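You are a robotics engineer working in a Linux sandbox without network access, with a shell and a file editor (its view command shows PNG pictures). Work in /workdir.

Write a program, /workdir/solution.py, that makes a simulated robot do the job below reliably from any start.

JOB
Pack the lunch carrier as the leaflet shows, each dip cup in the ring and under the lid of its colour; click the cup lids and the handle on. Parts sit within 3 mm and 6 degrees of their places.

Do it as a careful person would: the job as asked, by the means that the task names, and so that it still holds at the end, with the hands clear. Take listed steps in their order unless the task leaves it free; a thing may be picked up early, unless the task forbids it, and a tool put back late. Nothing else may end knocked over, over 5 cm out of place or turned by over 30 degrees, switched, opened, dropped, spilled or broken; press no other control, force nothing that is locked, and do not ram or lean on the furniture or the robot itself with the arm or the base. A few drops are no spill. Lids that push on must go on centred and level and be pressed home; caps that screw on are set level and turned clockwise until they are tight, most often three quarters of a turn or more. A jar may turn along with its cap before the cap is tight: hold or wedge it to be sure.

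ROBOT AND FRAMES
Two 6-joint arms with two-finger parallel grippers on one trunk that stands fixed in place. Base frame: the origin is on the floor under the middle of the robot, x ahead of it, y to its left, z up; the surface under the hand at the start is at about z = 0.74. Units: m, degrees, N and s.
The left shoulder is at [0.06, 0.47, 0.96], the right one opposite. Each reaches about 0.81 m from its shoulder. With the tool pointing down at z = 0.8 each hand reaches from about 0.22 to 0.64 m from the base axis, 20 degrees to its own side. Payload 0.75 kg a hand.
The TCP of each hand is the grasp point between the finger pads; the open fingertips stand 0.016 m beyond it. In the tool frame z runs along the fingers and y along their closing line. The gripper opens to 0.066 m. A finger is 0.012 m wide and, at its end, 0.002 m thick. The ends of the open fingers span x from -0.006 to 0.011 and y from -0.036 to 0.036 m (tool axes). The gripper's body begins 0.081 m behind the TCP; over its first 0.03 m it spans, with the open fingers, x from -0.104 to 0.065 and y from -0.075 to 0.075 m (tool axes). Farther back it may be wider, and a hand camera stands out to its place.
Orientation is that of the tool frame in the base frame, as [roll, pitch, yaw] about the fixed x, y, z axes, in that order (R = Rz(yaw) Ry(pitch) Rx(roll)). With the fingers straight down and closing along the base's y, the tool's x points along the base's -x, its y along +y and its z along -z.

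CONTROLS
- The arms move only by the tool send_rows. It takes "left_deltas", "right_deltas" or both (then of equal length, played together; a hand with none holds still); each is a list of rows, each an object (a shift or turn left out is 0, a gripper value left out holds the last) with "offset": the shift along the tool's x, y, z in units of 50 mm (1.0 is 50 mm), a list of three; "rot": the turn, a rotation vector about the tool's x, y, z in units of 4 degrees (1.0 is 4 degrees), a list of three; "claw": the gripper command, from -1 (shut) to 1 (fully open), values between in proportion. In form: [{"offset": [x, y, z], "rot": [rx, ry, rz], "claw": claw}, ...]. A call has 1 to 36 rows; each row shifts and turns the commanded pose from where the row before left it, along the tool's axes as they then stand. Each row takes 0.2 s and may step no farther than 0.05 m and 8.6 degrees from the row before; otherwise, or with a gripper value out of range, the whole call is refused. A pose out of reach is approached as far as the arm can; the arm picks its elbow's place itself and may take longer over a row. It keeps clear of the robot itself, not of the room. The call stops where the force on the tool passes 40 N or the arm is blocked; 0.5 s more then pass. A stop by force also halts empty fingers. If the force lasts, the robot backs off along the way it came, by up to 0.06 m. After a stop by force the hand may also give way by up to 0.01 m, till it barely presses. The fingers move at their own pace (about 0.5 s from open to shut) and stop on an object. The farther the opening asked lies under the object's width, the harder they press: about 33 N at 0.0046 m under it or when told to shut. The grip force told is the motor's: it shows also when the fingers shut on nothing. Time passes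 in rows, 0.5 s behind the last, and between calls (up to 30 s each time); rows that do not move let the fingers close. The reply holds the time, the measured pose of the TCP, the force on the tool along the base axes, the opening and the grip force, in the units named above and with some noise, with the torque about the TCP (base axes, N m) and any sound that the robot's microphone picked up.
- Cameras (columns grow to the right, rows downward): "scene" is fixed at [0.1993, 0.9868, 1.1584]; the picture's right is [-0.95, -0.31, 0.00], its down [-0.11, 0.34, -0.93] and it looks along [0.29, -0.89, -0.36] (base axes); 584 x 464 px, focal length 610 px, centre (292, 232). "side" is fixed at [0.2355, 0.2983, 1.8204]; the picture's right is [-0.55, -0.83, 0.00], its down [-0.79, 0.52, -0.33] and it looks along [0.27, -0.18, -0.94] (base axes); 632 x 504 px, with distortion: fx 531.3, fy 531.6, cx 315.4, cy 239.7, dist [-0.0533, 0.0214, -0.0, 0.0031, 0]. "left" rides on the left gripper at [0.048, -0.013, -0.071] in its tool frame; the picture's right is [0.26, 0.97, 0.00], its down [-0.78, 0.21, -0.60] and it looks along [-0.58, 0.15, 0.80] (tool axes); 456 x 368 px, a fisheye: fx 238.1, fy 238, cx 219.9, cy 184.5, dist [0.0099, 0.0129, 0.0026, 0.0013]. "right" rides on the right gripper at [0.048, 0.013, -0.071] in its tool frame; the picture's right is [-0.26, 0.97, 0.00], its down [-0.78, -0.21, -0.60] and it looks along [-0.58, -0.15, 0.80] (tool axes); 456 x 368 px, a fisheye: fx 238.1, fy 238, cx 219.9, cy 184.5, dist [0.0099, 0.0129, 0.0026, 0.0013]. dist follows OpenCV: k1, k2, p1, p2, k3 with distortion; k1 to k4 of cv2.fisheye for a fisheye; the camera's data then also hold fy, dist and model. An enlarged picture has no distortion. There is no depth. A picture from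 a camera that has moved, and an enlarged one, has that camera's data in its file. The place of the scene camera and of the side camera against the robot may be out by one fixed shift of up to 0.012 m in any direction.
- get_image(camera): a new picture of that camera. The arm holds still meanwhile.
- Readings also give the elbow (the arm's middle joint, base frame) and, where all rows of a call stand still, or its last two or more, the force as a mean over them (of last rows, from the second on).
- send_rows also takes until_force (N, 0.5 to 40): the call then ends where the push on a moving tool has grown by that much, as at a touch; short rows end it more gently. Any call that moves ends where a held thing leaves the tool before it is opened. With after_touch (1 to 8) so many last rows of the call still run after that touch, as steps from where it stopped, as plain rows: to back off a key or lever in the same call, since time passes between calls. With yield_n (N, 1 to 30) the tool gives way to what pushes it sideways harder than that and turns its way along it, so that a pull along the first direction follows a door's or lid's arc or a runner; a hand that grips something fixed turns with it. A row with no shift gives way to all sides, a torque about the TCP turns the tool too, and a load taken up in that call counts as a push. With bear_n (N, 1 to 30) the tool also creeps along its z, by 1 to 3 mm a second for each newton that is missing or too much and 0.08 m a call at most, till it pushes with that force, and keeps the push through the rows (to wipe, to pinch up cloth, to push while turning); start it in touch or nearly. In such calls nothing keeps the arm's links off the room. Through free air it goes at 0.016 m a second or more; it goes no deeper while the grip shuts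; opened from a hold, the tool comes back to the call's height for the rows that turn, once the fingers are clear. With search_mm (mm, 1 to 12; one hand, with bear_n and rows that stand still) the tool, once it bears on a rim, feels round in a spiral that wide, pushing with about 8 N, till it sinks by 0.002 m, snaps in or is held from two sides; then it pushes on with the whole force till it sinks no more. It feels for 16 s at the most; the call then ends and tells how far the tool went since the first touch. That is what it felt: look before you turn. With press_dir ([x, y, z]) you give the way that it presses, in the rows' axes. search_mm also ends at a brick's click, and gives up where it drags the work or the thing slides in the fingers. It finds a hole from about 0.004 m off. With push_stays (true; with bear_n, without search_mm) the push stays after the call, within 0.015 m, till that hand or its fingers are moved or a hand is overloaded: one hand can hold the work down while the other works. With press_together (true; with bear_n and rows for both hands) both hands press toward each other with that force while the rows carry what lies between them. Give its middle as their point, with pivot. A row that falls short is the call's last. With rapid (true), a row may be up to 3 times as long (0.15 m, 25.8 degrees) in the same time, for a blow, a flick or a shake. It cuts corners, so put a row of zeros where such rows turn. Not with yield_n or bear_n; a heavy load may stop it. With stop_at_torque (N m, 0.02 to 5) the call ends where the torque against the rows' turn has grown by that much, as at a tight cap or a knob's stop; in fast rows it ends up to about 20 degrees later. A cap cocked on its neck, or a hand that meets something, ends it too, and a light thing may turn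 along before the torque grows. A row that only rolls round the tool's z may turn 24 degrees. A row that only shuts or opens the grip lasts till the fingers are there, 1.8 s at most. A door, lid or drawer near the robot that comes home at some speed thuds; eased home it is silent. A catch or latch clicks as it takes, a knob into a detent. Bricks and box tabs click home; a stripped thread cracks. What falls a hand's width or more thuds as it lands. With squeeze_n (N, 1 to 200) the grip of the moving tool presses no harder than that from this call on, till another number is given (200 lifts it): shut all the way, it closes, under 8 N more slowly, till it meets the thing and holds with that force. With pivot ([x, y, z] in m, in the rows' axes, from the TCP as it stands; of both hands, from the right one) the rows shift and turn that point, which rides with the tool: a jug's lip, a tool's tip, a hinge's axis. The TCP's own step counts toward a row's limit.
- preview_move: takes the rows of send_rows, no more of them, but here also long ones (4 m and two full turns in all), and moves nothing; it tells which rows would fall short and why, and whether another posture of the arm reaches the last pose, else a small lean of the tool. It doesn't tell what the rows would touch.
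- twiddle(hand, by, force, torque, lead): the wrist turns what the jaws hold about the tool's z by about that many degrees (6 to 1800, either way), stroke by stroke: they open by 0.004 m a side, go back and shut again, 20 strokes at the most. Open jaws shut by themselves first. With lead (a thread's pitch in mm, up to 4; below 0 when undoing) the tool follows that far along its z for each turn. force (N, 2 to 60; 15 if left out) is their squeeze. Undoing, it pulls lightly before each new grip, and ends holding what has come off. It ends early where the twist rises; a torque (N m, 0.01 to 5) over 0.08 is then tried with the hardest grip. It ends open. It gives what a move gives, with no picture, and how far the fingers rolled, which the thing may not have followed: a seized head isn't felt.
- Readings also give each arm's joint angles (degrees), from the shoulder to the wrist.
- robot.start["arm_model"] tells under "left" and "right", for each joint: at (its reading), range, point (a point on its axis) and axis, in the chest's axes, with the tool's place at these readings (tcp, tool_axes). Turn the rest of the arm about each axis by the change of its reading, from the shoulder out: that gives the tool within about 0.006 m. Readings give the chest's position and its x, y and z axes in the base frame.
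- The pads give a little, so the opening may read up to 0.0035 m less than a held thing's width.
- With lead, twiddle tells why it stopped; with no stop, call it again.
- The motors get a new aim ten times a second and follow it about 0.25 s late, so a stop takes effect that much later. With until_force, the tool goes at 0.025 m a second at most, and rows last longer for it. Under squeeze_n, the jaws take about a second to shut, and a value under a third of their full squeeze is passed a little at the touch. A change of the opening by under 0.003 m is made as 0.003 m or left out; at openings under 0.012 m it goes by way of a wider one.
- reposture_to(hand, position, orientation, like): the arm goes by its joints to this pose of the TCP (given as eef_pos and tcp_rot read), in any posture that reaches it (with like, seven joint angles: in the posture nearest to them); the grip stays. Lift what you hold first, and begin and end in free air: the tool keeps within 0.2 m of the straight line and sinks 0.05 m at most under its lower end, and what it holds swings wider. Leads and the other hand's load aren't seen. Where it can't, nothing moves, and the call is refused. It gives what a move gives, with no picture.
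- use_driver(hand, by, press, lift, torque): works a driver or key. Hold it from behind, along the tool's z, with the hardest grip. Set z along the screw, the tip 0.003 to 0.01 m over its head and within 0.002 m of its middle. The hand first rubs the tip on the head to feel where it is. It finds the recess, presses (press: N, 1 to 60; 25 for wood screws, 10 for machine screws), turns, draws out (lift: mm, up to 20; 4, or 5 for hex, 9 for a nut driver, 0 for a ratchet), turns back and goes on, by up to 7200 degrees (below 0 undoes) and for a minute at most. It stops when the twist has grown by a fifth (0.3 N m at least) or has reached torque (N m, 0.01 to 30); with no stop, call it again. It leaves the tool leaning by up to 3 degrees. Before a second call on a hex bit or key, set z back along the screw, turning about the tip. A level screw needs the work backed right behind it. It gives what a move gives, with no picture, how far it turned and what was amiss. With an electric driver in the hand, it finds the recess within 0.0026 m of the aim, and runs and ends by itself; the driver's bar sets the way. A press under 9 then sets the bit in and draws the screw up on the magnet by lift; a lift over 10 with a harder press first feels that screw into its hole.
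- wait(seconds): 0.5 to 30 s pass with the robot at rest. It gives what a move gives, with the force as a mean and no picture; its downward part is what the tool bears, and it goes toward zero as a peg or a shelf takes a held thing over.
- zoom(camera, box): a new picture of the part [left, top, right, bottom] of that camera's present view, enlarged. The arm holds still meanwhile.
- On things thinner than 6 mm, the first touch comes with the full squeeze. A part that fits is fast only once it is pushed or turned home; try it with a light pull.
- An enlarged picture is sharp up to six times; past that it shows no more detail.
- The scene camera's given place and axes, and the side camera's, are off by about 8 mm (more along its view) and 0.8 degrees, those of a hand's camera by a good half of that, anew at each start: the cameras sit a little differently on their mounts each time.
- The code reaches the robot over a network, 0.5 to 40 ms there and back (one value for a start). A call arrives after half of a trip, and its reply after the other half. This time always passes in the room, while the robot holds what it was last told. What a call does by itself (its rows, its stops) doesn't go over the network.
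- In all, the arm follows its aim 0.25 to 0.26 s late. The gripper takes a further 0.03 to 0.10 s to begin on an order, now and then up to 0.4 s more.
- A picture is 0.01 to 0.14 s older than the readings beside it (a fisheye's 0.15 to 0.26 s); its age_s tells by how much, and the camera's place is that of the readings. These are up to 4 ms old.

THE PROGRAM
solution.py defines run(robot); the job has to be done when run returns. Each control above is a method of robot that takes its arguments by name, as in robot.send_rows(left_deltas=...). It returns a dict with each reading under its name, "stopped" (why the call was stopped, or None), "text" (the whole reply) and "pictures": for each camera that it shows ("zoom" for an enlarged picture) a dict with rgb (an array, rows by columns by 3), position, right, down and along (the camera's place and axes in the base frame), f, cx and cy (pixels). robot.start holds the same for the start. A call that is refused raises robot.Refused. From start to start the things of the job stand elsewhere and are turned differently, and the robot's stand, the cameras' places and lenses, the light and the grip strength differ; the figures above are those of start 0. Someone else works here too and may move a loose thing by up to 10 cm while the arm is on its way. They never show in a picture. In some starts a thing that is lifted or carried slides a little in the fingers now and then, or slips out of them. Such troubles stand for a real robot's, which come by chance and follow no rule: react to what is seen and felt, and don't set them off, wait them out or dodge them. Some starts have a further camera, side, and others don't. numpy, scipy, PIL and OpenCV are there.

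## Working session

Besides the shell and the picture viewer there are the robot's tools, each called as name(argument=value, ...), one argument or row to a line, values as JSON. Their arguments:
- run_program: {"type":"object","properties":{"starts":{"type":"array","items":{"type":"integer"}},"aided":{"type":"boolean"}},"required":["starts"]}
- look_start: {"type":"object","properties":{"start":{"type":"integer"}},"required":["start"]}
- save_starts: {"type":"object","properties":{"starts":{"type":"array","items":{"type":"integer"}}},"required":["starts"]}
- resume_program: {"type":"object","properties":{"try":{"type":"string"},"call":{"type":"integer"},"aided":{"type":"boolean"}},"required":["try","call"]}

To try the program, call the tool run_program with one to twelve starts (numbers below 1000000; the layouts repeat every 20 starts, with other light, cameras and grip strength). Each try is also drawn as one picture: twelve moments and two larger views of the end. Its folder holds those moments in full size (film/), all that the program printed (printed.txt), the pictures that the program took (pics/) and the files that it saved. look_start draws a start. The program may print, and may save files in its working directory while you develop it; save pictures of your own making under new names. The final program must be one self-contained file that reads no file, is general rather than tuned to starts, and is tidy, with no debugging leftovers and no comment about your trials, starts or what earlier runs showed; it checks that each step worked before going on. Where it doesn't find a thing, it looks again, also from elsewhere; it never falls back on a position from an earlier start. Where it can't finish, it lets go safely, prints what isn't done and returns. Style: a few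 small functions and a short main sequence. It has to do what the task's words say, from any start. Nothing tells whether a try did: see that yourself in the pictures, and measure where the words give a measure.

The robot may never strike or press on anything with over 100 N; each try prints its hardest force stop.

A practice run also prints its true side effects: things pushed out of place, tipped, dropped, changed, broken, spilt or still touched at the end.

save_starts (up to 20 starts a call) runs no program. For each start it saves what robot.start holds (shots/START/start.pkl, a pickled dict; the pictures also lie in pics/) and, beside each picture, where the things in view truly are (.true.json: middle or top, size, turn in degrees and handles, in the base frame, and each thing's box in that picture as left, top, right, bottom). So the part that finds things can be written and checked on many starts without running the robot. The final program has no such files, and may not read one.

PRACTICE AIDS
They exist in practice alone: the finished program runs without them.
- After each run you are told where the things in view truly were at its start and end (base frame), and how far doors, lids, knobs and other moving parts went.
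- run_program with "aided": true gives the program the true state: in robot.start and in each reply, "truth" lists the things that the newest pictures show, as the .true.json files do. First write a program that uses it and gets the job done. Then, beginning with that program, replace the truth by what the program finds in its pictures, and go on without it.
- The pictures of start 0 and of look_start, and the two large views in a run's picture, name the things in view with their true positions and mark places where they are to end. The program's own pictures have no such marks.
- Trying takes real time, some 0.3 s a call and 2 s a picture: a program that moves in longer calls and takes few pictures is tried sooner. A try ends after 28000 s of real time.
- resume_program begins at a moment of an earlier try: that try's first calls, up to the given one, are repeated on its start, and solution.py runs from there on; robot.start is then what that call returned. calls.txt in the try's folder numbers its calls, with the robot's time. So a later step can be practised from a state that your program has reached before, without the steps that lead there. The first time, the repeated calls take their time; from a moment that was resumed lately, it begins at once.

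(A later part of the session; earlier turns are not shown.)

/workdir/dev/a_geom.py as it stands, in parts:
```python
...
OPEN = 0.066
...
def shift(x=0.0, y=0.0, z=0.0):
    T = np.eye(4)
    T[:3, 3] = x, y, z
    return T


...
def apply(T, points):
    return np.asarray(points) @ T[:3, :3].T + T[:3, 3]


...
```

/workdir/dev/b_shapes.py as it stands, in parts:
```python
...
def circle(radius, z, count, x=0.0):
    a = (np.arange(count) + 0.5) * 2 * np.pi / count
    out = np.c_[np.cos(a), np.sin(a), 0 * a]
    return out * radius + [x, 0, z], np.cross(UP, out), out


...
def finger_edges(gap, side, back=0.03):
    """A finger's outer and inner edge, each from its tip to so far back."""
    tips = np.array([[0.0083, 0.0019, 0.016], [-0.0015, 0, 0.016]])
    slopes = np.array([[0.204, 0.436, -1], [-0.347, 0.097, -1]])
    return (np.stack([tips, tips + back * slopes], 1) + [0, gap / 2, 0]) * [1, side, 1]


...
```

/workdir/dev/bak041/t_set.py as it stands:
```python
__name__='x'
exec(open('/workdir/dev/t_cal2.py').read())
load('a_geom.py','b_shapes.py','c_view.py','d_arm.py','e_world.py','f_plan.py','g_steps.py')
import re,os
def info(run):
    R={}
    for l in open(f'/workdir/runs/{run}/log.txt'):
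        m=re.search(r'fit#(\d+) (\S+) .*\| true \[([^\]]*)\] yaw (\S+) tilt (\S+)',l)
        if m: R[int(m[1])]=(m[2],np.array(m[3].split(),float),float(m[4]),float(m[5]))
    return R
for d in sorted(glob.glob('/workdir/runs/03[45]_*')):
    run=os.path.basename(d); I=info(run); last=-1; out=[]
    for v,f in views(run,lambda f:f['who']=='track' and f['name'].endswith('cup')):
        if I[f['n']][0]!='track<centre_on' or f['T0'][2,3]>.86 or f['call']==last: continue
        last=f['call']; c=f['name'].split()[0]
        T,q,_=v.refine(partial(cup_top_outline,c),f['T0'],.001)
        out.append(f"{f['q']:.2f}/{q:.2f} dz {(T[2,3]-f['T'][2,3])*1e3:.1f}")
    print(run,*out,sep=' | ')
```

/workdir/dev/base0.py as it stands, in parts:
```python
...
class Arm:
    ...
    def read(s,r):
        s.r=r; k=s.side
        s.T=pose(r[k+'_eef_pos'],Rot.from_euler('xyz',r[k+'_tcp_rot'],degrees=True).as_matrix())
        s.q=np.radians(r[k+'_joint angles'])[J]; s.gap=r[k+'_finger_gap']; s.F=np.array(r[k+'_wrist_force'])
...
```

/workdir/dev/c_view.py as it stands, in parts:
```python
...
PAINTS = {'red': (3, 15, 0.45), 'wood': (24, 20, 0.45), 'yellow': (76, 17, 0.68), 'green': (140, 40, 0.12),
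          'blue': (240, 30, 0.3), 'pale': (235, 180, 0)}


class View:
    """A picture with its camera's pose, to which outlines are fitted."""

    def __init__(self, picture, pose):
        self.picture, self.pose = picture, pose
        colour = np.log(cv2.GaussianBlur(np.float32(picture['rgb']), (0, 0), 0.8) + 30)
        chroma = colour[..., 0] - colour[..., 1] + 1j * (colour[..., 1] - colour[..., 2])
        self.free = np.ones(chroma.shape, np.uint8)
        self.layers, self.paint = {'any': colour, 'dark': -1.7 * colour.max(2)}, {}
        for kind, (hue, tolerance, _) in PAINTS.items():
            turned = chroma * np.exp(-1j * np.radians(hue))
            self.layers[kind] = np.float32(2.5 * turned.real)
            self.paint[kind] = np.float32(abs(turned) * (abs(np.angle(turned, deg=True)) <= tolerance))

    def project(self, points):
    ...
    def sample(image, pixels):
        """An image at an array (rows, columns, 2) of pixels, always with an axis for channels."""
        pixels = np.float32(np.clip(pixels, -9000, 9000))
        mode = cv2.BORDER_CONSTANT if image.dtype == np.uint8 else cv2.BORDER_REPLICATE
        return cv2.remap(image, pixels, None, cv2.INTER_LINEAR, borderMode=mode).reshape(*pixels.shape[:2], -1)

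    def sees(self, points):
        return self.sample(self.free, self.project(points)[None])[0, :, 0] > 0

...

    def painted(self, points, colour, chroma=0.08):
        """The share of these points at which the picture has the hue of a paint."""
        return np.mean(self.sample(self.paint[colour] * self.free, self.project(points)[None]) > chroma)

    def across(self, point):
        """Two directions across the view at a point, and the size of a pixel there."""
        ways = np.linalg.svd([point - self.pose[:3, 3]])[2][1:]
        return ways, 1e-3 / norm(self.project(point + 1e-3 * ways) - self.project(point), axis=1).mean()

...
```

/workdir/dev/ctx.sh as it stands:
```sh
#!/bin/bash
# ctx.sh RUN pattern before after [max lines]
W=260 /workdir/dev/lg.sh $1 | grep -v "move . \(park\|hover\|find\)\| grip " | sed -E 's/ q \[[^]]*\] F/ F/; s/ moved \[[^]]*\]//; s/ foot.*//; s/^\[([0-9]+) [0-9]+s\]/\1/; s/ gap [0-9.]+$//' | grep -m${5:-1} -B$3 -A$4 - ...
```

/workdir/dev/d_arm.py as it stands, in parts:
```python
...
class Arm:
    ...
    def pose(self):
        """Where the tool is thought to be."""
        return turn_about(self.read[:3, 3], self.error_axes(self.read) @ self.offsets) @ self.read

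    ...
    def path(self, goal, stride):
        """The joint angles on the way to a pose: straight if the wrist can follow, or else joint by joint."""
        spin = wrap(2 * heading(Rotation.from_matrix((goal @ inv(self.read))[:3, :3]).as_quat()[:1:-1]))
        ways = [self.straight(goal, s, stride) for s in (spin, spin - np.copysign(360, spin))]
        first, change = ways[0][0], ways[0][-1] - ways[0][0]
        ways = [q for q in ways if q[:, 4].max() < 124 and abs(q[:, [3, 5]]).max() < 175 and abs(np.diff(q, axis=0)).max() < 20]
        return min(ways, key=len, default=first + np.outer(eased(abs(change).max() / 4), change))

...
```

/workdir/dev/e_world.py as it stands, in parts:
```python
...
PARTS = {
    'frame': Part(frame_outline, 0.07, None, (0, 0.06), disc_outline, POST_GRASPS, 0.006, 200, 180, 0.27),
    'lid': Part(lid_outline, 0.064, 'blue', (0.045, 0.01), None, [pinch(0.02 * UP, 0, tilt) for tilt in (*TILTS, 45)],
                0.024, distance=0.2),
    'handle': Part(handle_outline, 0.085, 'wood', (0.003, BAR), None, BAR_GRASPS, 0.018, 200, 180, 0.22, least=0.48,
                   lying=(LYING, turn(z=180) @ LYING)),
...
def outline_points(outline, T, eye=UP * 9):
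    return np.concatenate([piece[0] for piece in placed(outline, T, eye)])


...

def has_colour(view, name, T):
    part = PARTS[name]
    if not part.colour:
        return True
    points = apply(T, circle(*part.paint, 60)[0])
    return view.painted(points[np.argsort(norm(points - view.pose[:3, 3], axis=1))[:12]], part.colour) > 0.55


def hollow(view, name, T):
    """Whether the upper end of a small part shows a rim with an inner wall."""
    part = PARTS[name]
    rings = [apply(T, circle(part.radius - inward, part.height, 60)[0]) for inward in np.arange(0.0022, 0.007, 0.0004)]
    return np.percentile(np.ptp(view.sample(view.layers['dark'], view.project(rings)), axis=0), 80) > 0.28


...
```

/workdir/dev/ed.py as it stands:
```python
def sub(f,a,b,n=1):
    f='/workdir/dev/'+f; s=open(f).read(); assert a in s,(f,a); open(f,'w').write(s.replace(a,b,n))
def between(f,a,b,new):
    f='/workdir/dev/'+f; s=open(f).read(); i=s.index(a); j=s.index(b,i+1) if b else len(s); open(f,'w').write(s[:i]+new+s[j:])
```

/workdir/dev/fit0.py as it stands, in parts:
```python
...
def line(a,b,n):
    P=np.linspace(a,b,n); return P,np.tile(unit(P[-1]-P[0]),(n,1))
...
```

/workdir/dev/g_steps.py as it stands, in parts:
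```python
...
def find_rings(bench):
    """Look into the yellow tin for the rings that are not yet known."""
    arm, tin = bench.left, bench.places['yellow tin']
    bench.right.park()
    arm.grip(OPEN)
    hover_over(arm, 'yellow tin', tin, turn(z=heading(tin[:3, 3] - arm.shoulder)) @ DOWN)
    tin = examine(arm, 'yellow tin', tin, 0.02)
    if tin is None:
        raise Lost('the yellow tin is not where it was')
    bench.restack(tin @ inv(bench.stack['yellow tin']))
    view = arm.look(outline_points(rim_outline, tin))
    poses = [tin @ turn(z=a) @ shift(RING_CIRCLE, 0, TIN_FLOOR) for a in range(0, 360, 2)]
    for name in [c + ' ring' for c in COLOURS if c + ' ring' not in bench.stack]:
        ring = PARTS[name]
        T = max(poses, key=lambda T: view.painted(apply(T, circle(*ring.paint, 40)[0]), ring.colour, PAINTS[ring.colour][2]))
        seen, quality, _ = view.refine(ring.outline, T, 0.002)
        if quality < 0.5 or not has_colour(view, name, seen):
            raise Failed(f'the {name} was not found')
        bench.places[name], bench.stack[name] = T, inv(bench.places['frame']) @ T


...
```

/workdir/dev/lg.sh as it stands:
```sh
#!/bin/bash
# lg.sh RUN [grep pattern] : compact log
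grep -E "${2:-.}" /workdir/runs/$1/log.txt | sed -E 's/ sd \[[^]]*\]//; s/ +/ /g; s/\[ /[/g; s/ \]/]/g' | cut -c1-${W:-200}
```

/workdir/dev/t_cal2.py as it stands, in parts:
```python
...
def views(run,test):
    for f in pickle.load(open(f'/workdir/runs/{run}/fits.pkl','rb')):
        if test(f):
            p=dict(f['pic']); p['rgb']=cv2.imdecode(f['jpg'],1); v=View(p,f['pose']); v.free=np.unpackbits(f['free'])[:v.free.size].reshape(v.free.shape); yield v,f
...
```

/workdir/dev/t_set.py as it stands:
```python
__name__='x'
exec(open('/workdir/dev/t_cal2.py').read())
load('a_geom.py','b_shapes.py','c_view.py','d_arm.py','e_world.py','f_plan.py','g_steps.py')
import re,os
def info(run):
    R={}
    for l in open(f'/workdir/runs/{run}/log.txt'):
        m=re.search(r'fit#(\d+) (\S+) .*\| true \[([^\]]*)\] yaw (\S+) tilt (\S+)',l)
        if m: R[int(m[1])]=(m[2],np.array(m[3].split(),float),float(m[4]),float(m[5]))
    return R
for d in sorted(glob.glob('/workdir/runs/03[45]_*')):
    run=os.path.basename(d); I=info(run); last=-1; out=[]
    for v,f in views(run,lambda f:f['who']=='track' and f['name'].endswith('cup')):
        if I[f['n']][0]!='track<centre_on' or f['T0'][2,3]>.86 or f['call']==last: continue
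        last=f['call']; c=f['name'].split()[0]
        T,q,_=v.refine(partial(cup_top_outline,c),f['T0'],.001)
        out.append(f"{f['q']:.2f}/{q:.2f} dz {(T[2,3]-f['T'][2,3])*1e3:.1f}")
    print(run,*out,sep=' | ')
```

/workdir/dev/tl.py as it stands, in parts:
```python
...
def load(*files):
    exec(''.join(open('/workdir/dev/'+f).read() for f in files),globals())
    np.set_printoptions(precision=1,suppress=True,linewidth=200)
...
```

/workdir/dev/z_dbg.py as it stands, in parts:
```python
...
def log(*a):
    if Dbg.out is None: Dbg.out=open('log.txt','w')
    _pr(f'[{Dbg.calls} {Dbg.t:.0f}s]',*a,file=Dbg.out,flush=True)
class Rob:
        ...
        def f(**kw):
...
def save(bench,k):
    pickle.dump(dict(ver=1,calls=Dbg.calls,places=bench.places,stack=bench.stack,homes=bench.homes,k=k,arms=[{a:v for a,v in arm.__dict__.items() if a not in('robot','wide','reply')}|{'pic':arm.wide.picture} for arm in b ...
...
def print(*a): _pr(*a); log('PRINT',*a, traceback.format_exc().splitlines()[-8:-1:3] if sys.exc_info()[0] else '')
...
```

View /tmp/m.png

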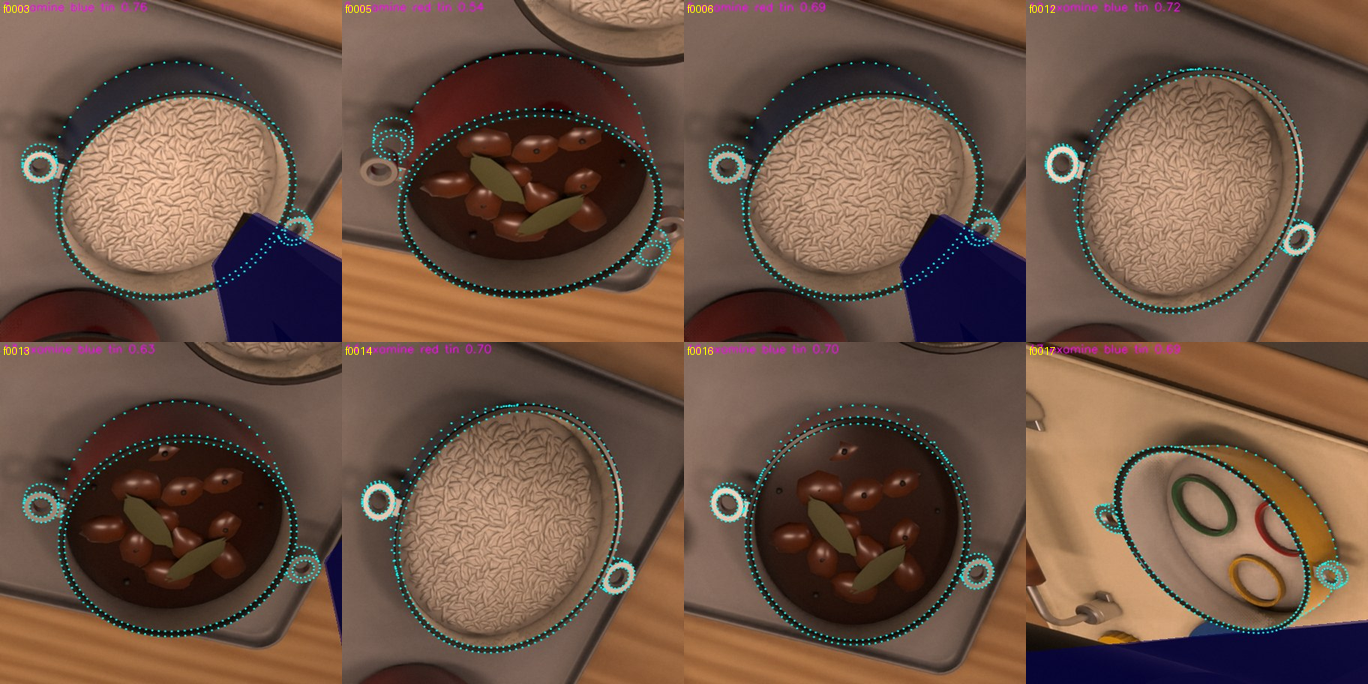

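```bash
cd /workdir/dev; cat > /tmp/w1.py <<'E'
exec(open('/workdir/dev/t_set.py').read().split('for d in sorted')[0])
def chroma(rgb,off=0):
    c=np.log(np.asarray(rgb,float)+off); return np.array([c[...,0]-c[...,1],c[...,1]-c[...,2]]).T
rows=[]
for d in sorted(glob.glob('/workdir/runs/03[6-9]_*')+glob.glob('/workdir/runs/04[05]_*')):
    run=os.path.basename(d)
    if not os.path.exists(d+'/state1.pkl'): continue
    S=pickle.load(open(d+'/state1.pkl','rb')); a=S['arms'][0]
    v=View(a['pic'],a['camera'])
    pts=[]
    for s in -1,1:
        e=finger_edges(OPEN,s,.03); w=np.linspace(.3,.7,5)[:,None,None]; t=np.linspace(.3,1,12)[:,None]
        L=e[:,0,None]*(1-t)+e[:,1,None]*t
        pts.append((L[0]*w+L[1]*(1-w)).reshape(-1,3))
    px=v.project(np.concatenate(pts)); f=v.sample(np.float32(a['pic']['rgb']),px[None])[0]
    fin=f.mean(0)
    out={}
    for vv,ft in views(run,lambda f:f['who']=='examine' and f['name'] in('frame','blue tin') and f['q']>.62 and f['call']<60):
        if norm(ft['T'][:2,3]-S['places'].get(ft['name'],shift(.45,.38))[:2,3])>.03: continue
        P=apply(ft['T'],circle(.035,.006 if ft['name']=='frame' else .04,40)[0]); P=P[vv.sees(P)]
        out[ft['name']]=np.median(vv.sample(np.float32(vv.picture['rgb']),vv.project(P)[None])[0],0)
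    if len(out)==2:
        rows.append(np.r_[chroma(fin),chroma(out['frame']),chroma(out['blue tin'])]); print(run[4:],fin.round(),(rows[-1]*100).round(),out['frame'].round(),out['blue tin'].round())
R=np.array(rows); print('sd',R.std(0)*100,'rice-finger',(R[:,4:]-R[:,:2]).mean(0)*100,(R[:,4:]-R[:,:2]).std(0)*100,'rice-disc',(R[:,4:]-R[:,2:4]).mean(0)*100,(R[:,4:]-R[:,2:4]).std(0)*100)
E
OMP_NUM_THREADS=1 python /tmp/w1.py | sed -E 's/ +/ /g; s/\. / /g; s/\.\]/]/g' | tail -45
```

```text
start22 [43 41 40] [6 2 4 4 8 8] [236 226 218] [185 171 157]
start23 [27 22 18] [20 19 9 7 11 12] [144 132 123] [149 133 118]
start24 [31 24 20] [23 20 9 8 13 15] [230 210 194] [162 142 123]
start25 [39 29 21] [30 31 10 13 12 18] [188 169 149] [176 156 131]
start26 [44 39 35] [13 9 7 5 9 9] [202 188 179] [188 172 156]
start27 [26 20 17] [24 20 11 7 13 12] [175 157 146] [174 153 136]
start20 [30 27 23] [12 16 4 10 8 16] [253 244 221] [191 177 151]
start24 [31 24 20] [23 20 9 8 13 14] [229 208 192] [166 147 127]
start25 [39 29 21] [30 31 11 13 13 18] [188 169 148] [179 157 131]
start29 [33 27 24] [19 13 12 6 15 12] [196 175 165] [166 143 127]
start30 [33 31 28] [ 7 9 3 5 6 10] [180 175 166] [172 163 147]
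start31 [34 28 24] [19 17 14 11 16 16] [207 181 162] [174 148 127]
start33 [27 24 21] [13 14 5 5 8 11] [168 160 153] [153 141 126]
start34 [29 22 17] [27 29 12 10 14 17] [198 176 160] [189 165 139]
start22 [43 41 40] [6 2 4 4 7 9] [235 226 217] [191 177 161]
start24 [30 24 20] [23 20 9 8 12 14] [230 210 193] [168 148 129]
start29 [33 27 24] [19 13 12 5 14 14] [188 168 159] [165 143 124]
start35 [49 43 39] [12 10 6 5 8 11] [199 187 177] [197 183 164]
start36 [28 23 20] [17 15 8 8 11 12] [168 156 144] [180 161 143]
start37 [37 31 26] [17 18 9 12 11 16] [176 160 142] [191 172 147]
start38 [37 31 26] [17 20 8 11 12 16] [185 171 153] [190 169 144]
start39 [29 23 20] [21 17 9 6 11 11] [222 204 193] [191 172 154]
start40 [50 43 38] [17 12 0 5 15 15] [254 254 241] [229 198 170]
start41 [35 28 23] [20 19 10 10 13 15] [206 186 169] [179 157 136]
start42 [32 25 19] [24 27 11 14 16 21] [246 221 192] [184 157 128]
start43 [32 26 21] [20 19 11 10 13 16] [208 186 168] [190 166 142]
start44 [30 25 21] [16 19 8 9 10 15] [214 198 181] [183 165 142]
start45 [36 30 26] [17 14 11 8 12 14] [175 158 146] [187 166 144]
start46 [34 30 26] [14 14 8 10 12 14] [165 153 139] [189 168 146]
start47 [44 35 27] [23 24 11 11 12 17] [230 207 185] [214 190 160]
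start48 [29 24 19] [19 23 7 10 11 16] [210 195 176] [172 155 131]
start49 [41 38 36] [ 9 6 8 7 9 11] [206 190 177] [193 177 159]
start50 [31 26 22] [18 16 10 9 12 13] [220 199 182] [203 180 158]
start51 [37 28 21] [27 30 8 12 17 18] [253 235 208] [182 153 128]
start52 [29 21 15] [35 30 22 17 23 21] [154 124 105] [169 133 108]
start53 [38 31 24] [19 26 6 9 7 16] [196 183 167] [187 174 148]
start54 [47 42 39] [10 8 10 11 11 14] [164 149 133] [164 147 127]
start55 [34 30 25] [13 16 5 6 8 13] [170 161 151] [157 145 128]
start56 [32 29 26] [ 9 11 5 10 8 14] [157 150 136] [147 136 119]
start57 [41 30 22] [31 30 15 12 16 17] [227 196 174] [216 184 155]
start58 [30 25 21] [18 18 7 7 11 14] [156 145 135] [162 145 126]
start59 [38 34 30] [11 12 6 8 8 12] [192 181 167] [170 157 139]
start60 [31 27 23] [13 15 7 11 10 16] [235 220 197] [175 159 136]
start61 [33 27 22] [21 19 11 10 13 15] [210 188 170] [174 153 132]
sd [6.5 7.6 3.5 2.8 3.1 2.8] rice-finger [-6.9 -3.8] [4.5 5.6] rice-disc [3 5.5] [2.2 1.5]
```

```bash
cd /workdir/dev; cat > /tmp/w2.py <<'E'
exec(open('/workdir/dev/t_set.py').read().split('for d in sorted')[0])
import collections
D=[]
for d in sorted(glob.glob('/workdir/runs/03[6-9]_*')+glob.glob('/workdir/runs/04[05]_*')):
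    run=os.path.basename(d)
    if not os.path.exists(d+'/state1.pkl'): continue
    I=info(run); S=pickle.load(open(d+'/state1.pkl','rb'))
    true={}
    F=list(views(run,lambda f:f['who']=='examine' and I.get(f['n'],('',))[0]=='examine<scan' and f['call']<=S['calls']))
    for v,f in F: true.setdefault(f['name'],I[f['n']][1]/1e3)
    for v,f in F:
        part=PARTS[f['name']]
        if not part.colour or f['q']<part.least or abs(f['T'][2,3]-f['T0'][2,3])>.015: continue
        if v.sees(outline_points(part.outline,f['T'],v.pose[:3,3])).mean()<.6: continue
        what=[n for n,p in true.items() if norm(p[:2]-f['T'][:2,3])<.03 and n!='frame' and 'tray' not in n]
        pts=apply(f['T'],circle(*part.paint,60)[0]); pts=pts[np.argsort(norm(pts-v.pose[:3,3],axis=1))[:12]]
        c=np.median(v.sample(v.layers['any'],v.project(pts)[None])[0],0)
        eye=apply(inv(f['T']),v.pose[:3,3]); slope=(norm(eye[:2])-part.paint[0])/eye[2]
        D.append((run,f['n'],f['name'],what[0] if what else '?',c[0]-c[1],c[1]-c[2],slope,has_colour(v,f['name'],f['T'])))
pickle.dump(D,open('/tmp/D.pkl','wb'))
im=np.full((800,900,3),255,np.uint8); P=lambda a,b:(int(350+a*550),int(520-b*450))
cv2.line(im,P(-1,0),P(1,0),(0,0,0)); cv2.line(im,P(0,-1),P(0,1.2),(0,0,0))
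for k in np.arange(-.6,1.1,.2): cv2.putText(im,f'{k:.1f}',P(k,-.03),0,.4,(0,0,0)); cv2.putText(im,f'{k:.1f}',P(.005,k),0,.4,(0,0,0))
C={'blue':(0,0,255),'red':(255,0,0),'yellow':(220,180,0),'green':(0,160,0),'lid':(0,200,255),'handle':(120,60,0),'?':(128,128,128)}
for run,n,name,what,a,b,slope,ok in D:
    col=C[what.split()[0]]
    if 'tin' in what: cv2.circle(im,P(a,b),5,col,-1 if slope>.15 else 1)
    else: cv2.drawMarker(im,P(a,b),col,cv2.MARKER_CROSS,7)
    if ok!=(what==name): print(run,n,name,what,round(a,2),round(b,2),round(slope,2),ok)
Image.fromarray(im).save('/tmp/m.png')
E
OMP_NUM_THREADS=1 python /tmp/w2.py
```

```text
036_start15 4 blue tin blue tin 0.01 -0.06 0.33 False
036_start15 14 lid lid -0.01 -0.11 0.48 False
036_start15 15 handle ? 0.36 0.35 17.47 True
036_start18 4 blue tin blue tin -0.01 -0.06 0.22 False
036_start18 15 blue tin blue tin -0.01 -0.09 0.12 False
036_start18 23 handle handle 0.38 0.37 0.76 False
036_start19 18 lid lid 0.01 0.01 0.47 False
036_start19 20 yellow tin yellow tin 0.08 0.17 0.02 False
036_start28 13 lid lid 0.01 -0.04 0.49 False
036_start28 15 yellow tin yellow tin 0.06 0.07 -0.01 False
037_start21 7 blue tin blue tin -0.02 -0.05 0.36 False
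037_start21 22 lid lid 0.03 -0.07 0.48 False
037_start21 23 handle ? 0.39 0.34 5.22 True
037_start21 24 yellow tin yellow tin 0.09 0.07 -0.04 False
037_start23 13 lid lid 0.01 -0.09 0.5 False
037_start26 4 blue tin blue tin -0.01 -0.07 0.1 False
037_start26 14 blue tin blue tin 0.04 -0.0 0.04 False
037_start27 18 handle ? 0.32 0.2 -2.08 True
038_start31 14 lid lid 0.01 -0.01 0.49 False
038_start33 17 handle ? 0.28 0.2 2.07 True
038_start34 13 yellow tin yellow tin 0.2 0.33 0.13 False
038_start34 17 yellow tin yellow tin 0.13 0.07 -0.05 False
039_start35 14 handle ? 0.38 0.35 24.02 True
039_start37 11 lid lid -0.0 -0.13 0.49 False
039_start38 6 blue tin blue tin -0.0 -0.08 0.21 False
039_start39 12 lid lid 0.01 -0.01 0.5 False
040_start40 17 yellow cap yellow cap 0.08 0.12 0.59 False
040_start41 14 lid lid 0.01 -0.08 0.48 False
040_start41 15 handle ? 0.36 0.33 5.02 True
040_start41 16 yellow tin yellow tin 0.06 0.1 -0.06 False
040_start43 3 blue tin blue tin 0.0 -0.08 0.33 False
040_start43 10 lid lid 0.05 -0.08 0.51 False
040_start46 4 blue tin blue tin 0.0 -0.04 0.08 False
040_start46 13 blue tin blue tin 0.06 0.02 0.04 False
040_start47 15 handle ? 0.28 0.22 -2.09 True
040_start48 11 lid lid 0.08 0.01 0.47 False
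040_start48 13 yellow tin yellow tin 0.1 0.08 -0.03 False
045_start51 11 lid lid 0.02 0.0 0.5 False
045_start51 13 yellow tin yellow tin 0.15 0.26 0.05 False
045_start52 3 blue tin blue tin 0.05 -0.07 0.39 False
045_start52 12 blue tin blue tin 0.11 -0.01 0.11 False
045_start52 14 red tin blue tin 0.12 -0.01 0.11 True
045_start53 14 handle ? 0.28 0.21 1.99 True
045_start55 17 handle ? 0.3 0.24 21.23 True
045_start57 2 blue tin blue tin 0.03 -0.08 0.33 False
045_start57 12 lid lid 0.02 -0.13 0.5 False
045_start57 14 yellow tin yellow tin 0.16 0.27 0.06 False
045_start57 18 yellow tin yellow tin 0.14 0.16 0.0 False
045_start58 3 blue tin blue tin -0.01 -0.07 0.2 False
045_start59 12 lid lid 0.03 -0.01 0.5 False
045_start59 14 yellow tin yellow tin 0.08 0.14 0.04 False
045_start61 14 lid lid 0.01 -0.08 0.49 False
045_start61 15 handle ? 0.37 0.33 4.99 True
045_start61 16 yellow tin yellow tin 0.07 0.11 -0.05 False
```

View /tmp/m.png

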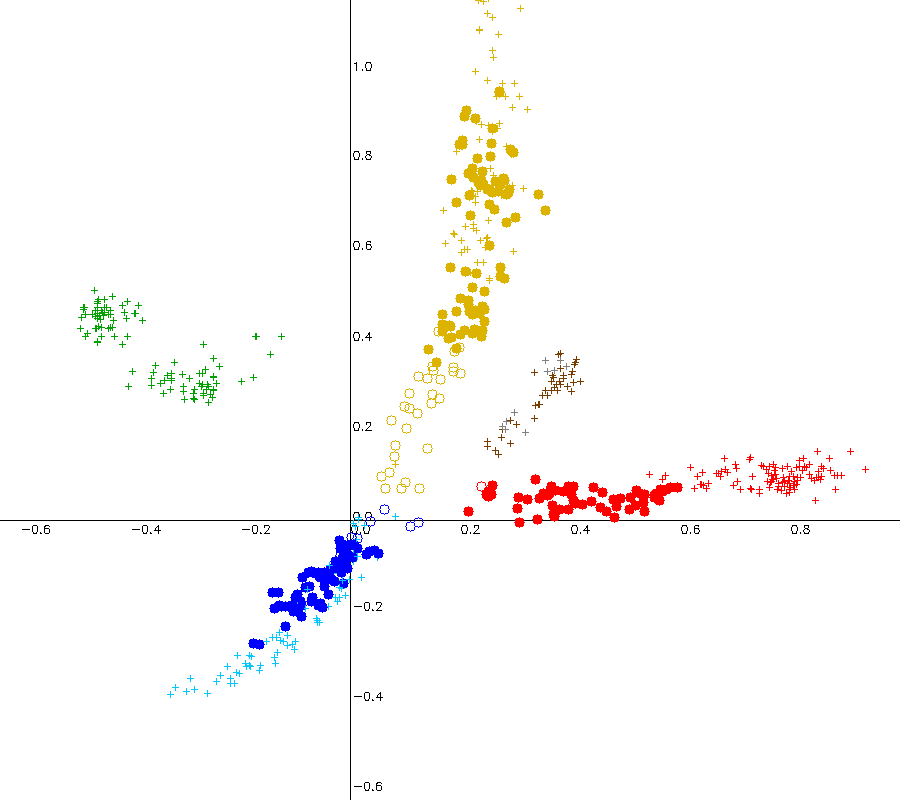

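```bash
cd /workdir/dev; python - <<'E'
from ed import *
sub('c_view.py',"""'pale': (235, 180, 0)}
""","""'pale': (235, 180, 0)}
TYPICAL = {'red': 0.4 + 0.04j, 'yellow': 0.2 + 0.55j, 'green': -0.35 + 0.35j, 'blue': -0.1 - 0.15j}
""")
sub('c_view.py',"""        chroma = colour[..., 0] - colour[..., 1] + 1j * (colour[..., 1] - colour[..., 2])
        self.free = np.ones(chroma.shape, np.uint8)
""","""        self.free = np.ones(colour.shape[:2], np.uint8)
""")
sub('c_view.py',"turned = chroma * np.exp","turned = chroma(colour) * np.exp")
sub('c_view.py','''class View:''','''def chroma(colour):
    return colour[..., 0] - colour[..., 1] + 1j * (colour[..., 1] - colour[..., 2])


class View:''')
between('c_view.py','    def painted(','    def across(','''    def painted(self, points, colour):
        """The share of these points at which the picture clearly shows a paint."""
        return np.mean(self.sample(self.paint[colour] * self.free, self.project(points)[None]) > PAINTS[colour][2])

    def colour_at(self, points):
        """The paint that comes nearest to what the picture shows at these points."""
        seen = chroma(np.median(self.sample(self.layers['any'], self.project(points)[None])[0], axis=0))
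        return min(TYPICAL, key=lambda colour: abs(seen - TYPICAL[colour]))

''')
between('e_world.py','def has_colour(','def hollow(','''def has_colour(view, name, T):
    """Whether a part shows its colour on its near side. A tin seen from straight above shows none."""
    part, eye = PARTS[name], apply(inv(T), view.pose[:3, 3])
    if part.colour not in TYPICAL:
        return True
    points = apply(T, circle(*part.paint, 60)[0])
    near = sorted(points[view.sees(points)], key=lambda point: norm(point - view.pose[:3, 3]))[:12]
    hidden = not near or name.endswith('tin') and norm(eye[:2]) - part.paint[0] < 0.15 * eye[2]
    return not hidden and view.colour_at(np.array(near)) == part.colour


''')
sub('g_steps.py',", ring.colour, PAINTS[ring.colour][2]))",", ring.colour))")
E
OMP_NUM_THREADS=1 python /tmp/w2.py; for d in /workdir/runs/04[05]_*; do r=$(basename $d); echo -n "$r:"; awk '/STEP 1 /{exit} /move . find/{n[$4]++} END{printf " l%d r%d\n", n["l"], n["r"]}' $d/log.txt; done | tr '\n' ' '
```

```text
036_start14 18 yellow tin yellow tin 0.19 0.37 0.13 False
036_start15 15 handle ? 0.36 0.35 17.47 True
036_start15 16 yellow tin yellow tin 0.11 0.28 0.05 False
036_start17 22 yellow tin yellow tin 0.1 0.25 0.05 False
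036_start18 15 blue tin blue tin -0.01 -0.09 0.12 False
036_start19 20 yellow tin yellow tin 0.08 0.17 0.02 False
036_start28 15 yellow tin yellow tin 0.06 0.07 -0.01 False
037_start21 23 handle ? 0.39 0.34 5.22 True
037_start21 24 yellow tin yellow tin 0.09 0.07 -0.04 False
037_start23 17 yellow tin yellow tin 0.12 0.24 0.05 False
037_start26 4 blue tin blue tin -0.01 -0.07 0.1 False
037_start26 14 blue tin blue tin 0.04 -0.0 0.04 False
037_start27 18 handle ? 0.32 0.2 -2.08 True
038_start29 14 yellow tin yellow tin 0.15 0.34 0.13 False
038_start30 15 yellow tin yellow tin 0.19 0.33 0.13 False
038_start31 15 yellow tin yellow tin 0.1 0.2 0.03 False
038_start33 17 handle ? 0.28 0.2 2.07 True
038_start33 18 yellow tin yellow tin 0.2 0.38 0.15 False
038_start34 13 yellow tin yellow tin 0.2 0.33 0.13 False
038_start34 17 yellow tin yellow tin 0.13 0.07 -0.05 False
039_start29 14 yellow tin yellow tin 0.15 0.33 0.13 False
039_start35 14 handle ? 0.38 0.35 24.02 True
039_start35 15 yellow tin yellow tin 0.11 0.25 0.05 False
039_start37 13 yellow tin yellow tin 0.14 0.32 0.06 False
039_start38 16 blue tin blue tin -0.02 -0.08 0.12 False
039_start39 14 yellow tin yellow tin 0.15 0.28 0.05 False
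040_start40 17 yellow cap yellow cap 0.08 0.12 0.59 False
040_start41 15 handle ? 0.36 0.33 5.02 True
040_start41 16 yellow tin yellow tin 0.06 0.1 -0.06 False
040_start43 12 yellow tin yellow tin 0.19 0.34 0.07 False
040_start46 4 blue tin blue tin 0.0 -0.04 0.08 False
040_start46 13 blue tin blue tin 0.06 0.02 0.04 False
040_start47 15 handle ? 0.28 0.22 -2.09 True
040_start48 13 yellow tin yellow tin 0.1 0.08 -0.03 False
040_start49 16 yellow tin yellow tin 0.12 0.32 0.13 False
045_start50 13 yellow tin yellow tin 0.16 0.31 0.14 False
045_start51 13 yellow tin yellow tin 0.15 0.26 0.05 False
045_start52 12 blue tin blue tin 0.11 -0.01 0.11 False
045_start53 14 handle ? 0.28 0.21 1.99 True
045_start54 13 yellow tin yellow tin 0.16 0.42 0.14 False
045_start55 17 handle ? 0.3 0.24 21.23 True
045_start55 18 yellow tin yellow tin 0.08 0.22 0.02 False
045_start57 14 yellow tin yellow tin 0.16 0.27 0.06 False
045_start57 18 yellow tin yellow tin 0.14 0.16 0.0 False
045_start58 11 blue tin blue tin -0.01 -0.1 0.12 False
045_start59 14 yellow tin yellow tin 0.08 0.14 0.04 False
045_start61 15 handle ? 0.37 0.33 4.99 True
045_start61 16 yellow tin yellow tin 0.07 0.11 -0.05 False
040_start40: l4 r4 040_start41: l4 r5 040_start42: l5 r2 040_start43: l2 r3 040_start44: l2 r3 040_start45: l4 r3 040_start46: l5 r7 040_start47: l4 r2 040_start48: l3 r5 040_start49: l4 r7 045_start50: l5 r2 045_start51: l3 r3 045_start52: l8 r3 045_start53: l6 r2 045_start54: l4 r2 045_start55: l6 r3 045_start56: l4 r3 045_start57: l3 r5 045_start58: l3 r3 045_start59: l3 r3 045_start60: l5 r2 045_start61: l4 r5 
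```

```bash
cd /workdir/dev; ./ctx.sh 045_start55 "STOPPED" 5 3 6 | cut -c1-165
```

```text
114 fit#33 examine<set_down green cap q 0.76 [283.8 17.7 742.1] yaw 90.0 lean [-1.1 -0.1] | true [286. 12. 745.] yaw -26.0 tilt 0
114 plan green cap 0.3s left start [283.8 17.3 742.1] yaw -30.0 lean [-0. -0.] axis [0.41, 0.0, -0.91] goal [430. 496.1 744.] yaw -90.0 lean [0. 0.] c
120 fit#34 examine<pick_up green cap q 0.78 [282.3 3.4 740.5] yaw -30.0 lean [0.2 -0.2] | true [286. 12. 745.] yaw -26.0 tilt 0
121 move l pick_up to [261.8 15.4 804.2] miss [-2.2 -17.5 33.3] 4.7deg F [-10.9 12.3 33.3]
123 fit#35 pick_up<fetch green cap q 0.80 [281.6 3.8 740.6] yaw -30.0 lean [0. -0.1] | true [286. 12. 745.] yaw -26.0 tilt 0
124 STOPPED stopped in row 6 (left hand): the force on the tool passed its limit at 40 N (the readings are from after the stop); the commanded pose is
124 move l pick_up to [269.9 10.6 781.5] miss [-4.8 -18.6 58.4] 6.2deg F [0.9 -0.3 1.]
124 PRINT Trouble: the left arm stopped: stopped in row 6 (left hand): the force on the tool passed its limit at 40 N (the readings are from after the
126 ANCHOR
--
139 HOLLOW green cap False [6.5 8.9 11.4] | true [286. 12. 745.] yaw -26.0 tilt 0
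139 plan green cap 0.2s left start [283.8 6.3 739.4] yaw -38.2 lean [0.2 -0.] axis [0.41, 0.0, -0.91] goal [430. 496.1 744.] yaw -90.0 lean [0. 0.] cl
144 fit#39 examine<pick_up green cap q 0.61 [282.3 2.8 739.6] yaw -38.2 lean [0.6 0.3] | true [286. 12. 745.] yaw -26.0 tilt 0
145 move l pick_up to [263.5 17.8 803.3] miss [0.5 -18.2 33.3] 5.0deg F [-1. -7.9 34.1]
147 fit#40 pick_up<fetch green cap q 0.67 [281.6 3.8 740.1] yaw -38.2 lean [0.1 0.1] | true [286. 12. 745.] yaw -26.0 tilt 0
148 STOPPED stopped in row 6 (left hand): the force on the tool passed its limit at 40 N (the readings are from after the stop); the commanded pose is
148 move l pick_up to [270.9 12.3 780.9] miss [-1.5 -21.1 57.3] 6.7deg F [1.8 -3.7 2.]
148 PRINT Trouble: the left arm stopped: stopped in row 6 (left hand): the force on the tool passed its limit at 40 N (the readings are from after the
150 ANCHOR
--
159 fit#41 examine<scan green cap q 0.73 [285.2 5.9 734.5] yaw -0.0 lean [0.7 -0.2] | true [286. 12. 745.] yaw -26.0 tilt 0
163 fit#42 <genexpr><inspect q 0.60 [283.7 6.2 739.5] yaw 71.2 lean [0.1 0.] 
163 fit#43 <genexpr><inspect q 0.29 [288.5 2. 743.7] yaw -40.7 lean [37.1 43.7] 
163 HOLLOW green cap False [6.4 8.9 13.9] | true [286. 12. 745.] yaw -26.0 tilt 0
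163 plan green cap 0.2s left start [283.7 6.2 739.5] yaw -33.8 lean [0.1 0.] axis [0.41, 0.0, -0.91] goal [430. 496.1 744.] yaw -90.0 lean [0. 0.] cle
167 STOPPED stopped in row 8 (left hand): the force on the tool passed its limit at 40 N (the readings are from after the stop); the commanded pose is
167 PRINT Trouble: the left arm stopped: stopped in row 8 (left hand): the force on the tool passed its limit at 40 N (the readings are from after the
169 ANCHOR
170 move l let_go to [253.8 26.5 883.3] miss [-0.6 2.7 -2.7] 0.7deg F [4.4 -11.2 -3.8]
173 ANCHOR
174 ANCHOR
174 plan green cap 0.3s left start [283.7 6.2 739.5] yaw -33.8 lean [0.1 0.] axis [0.41, 0.0, -0.91] goal [430. 496.1 744.] yaw -90.0 lean [0. 0.] cle
178 fit#44 examine<pick_up green cap q 0.64 [282.4 3.5 739.6] yaw -33.8 lean [0.4 0.4] | true [286. 12. 745.] yaw -26.0 tilt 0
179 STOPPED stopped in row 3 (left hand): the force on the tool passed its limit at 41 N (the readings are from after the stop); the commanded pose is
179 move l pick_up to [262.5 16.9 803.3] miss [4.6 -19.6 34.5] 5.3deg F [0.7 -2.4 1.3]
179 PRINT Trouble: the left arm stopped: stopped in row 3 (left hand): the force on the tool passed its limit at 41 N (the readings are from after the
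181 ANCHOR
--
194 plan green cap 0.3s left start [283.4 7.4 737.7] yaw -12.1 lean [0.1 -0.2] axis [0.21, 0.0, -0.98] goal [430. 496.1 744.] yaw -90.0 lean [0. 0.] c
199 fit#48 examine<pick_up green cap q 0.71 [283.7 5.8 739.1] yaw -12.1 lean [0. 0.5] | true [286. 12. 745.] yaw -26.0 tilt 0
200 move l pick_up to [273.3 8. 806.3] miss [1. -9.7 19.3] 2.4deg F [4.2 -11.9 18.8]
202 fit#49 pick_up<fetch green cap q 0.76 [283. 4.3 739.7] yaw -12.1 lean [0. 0.1] | true [286. 11. 745.] yaw -26.0 tilt 0
203 move l pick_up to [277.8 5.4 782.5] miss [1.3 -21.8 45.1] 5.8deg F [-9.2 10.3 35.6]
204 STOPPED stopped in row 7 (left hand): the force on the tool passed its limit at 47 N (the readings are from after the stop); the commanded pose is
204 move l pick_up to [282.9 4.3 758.1] miss [-3.6 -22.4 70.6] 6.9deg F [-1.1 2.4 0.]
204 PRINT Trouble: the left arm stopped: stopped in row 7 (left hand): the force on the tool passed its limit at 47 N (the readings are from after the
206 ANCHOR
--
219 fit#51 <genexpr><inspect q 0.67 [282.7 2.8 739.5] yaw 64.3 lean [0.5 -1.] 
219 fit#52 <genexpr><inspect q 0.41 [280.5 3.8 742.5] yaw -29.2 lean [-27.2 -50.4] 
219 HOLLOW green cap False [6.4 8.9 12.] | true [285. 9. 745.] yaw -26.0 tilt 0
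219 plan green cap 0.4s left start [282.7 2.8 739.5] yaw -25.7 lean [0.5 -1.] axis [0.41, 0.0, -0.91] goal [430. 496.1 744.] yaw -90.0 lean [0. 0.] cl
224 fit#53 examine<pick_up green cap q 0.73 [280.6 -1.3 740.6] yaw -25.6 lean [-0.1 -0.] | true [285. 7. 745.] yaw -25.0 tilt 0
225 STOPPED stopped in row 3 (left hand): the force on the tool passed its limit at 40 N (the readings are from after the stop); the commanded pose is
225 move l pick_up to [259.2 9. 804.3] miss [6.3 -16.9 45.5] 5.6deg F [0. -1.2 2.3]
225 PRINT Trouble: the left arm stopped: stopped in row 3 (left hand): the force on the tool passed its limit at 40 N (the readings are from after the
227 ANCHOR
```

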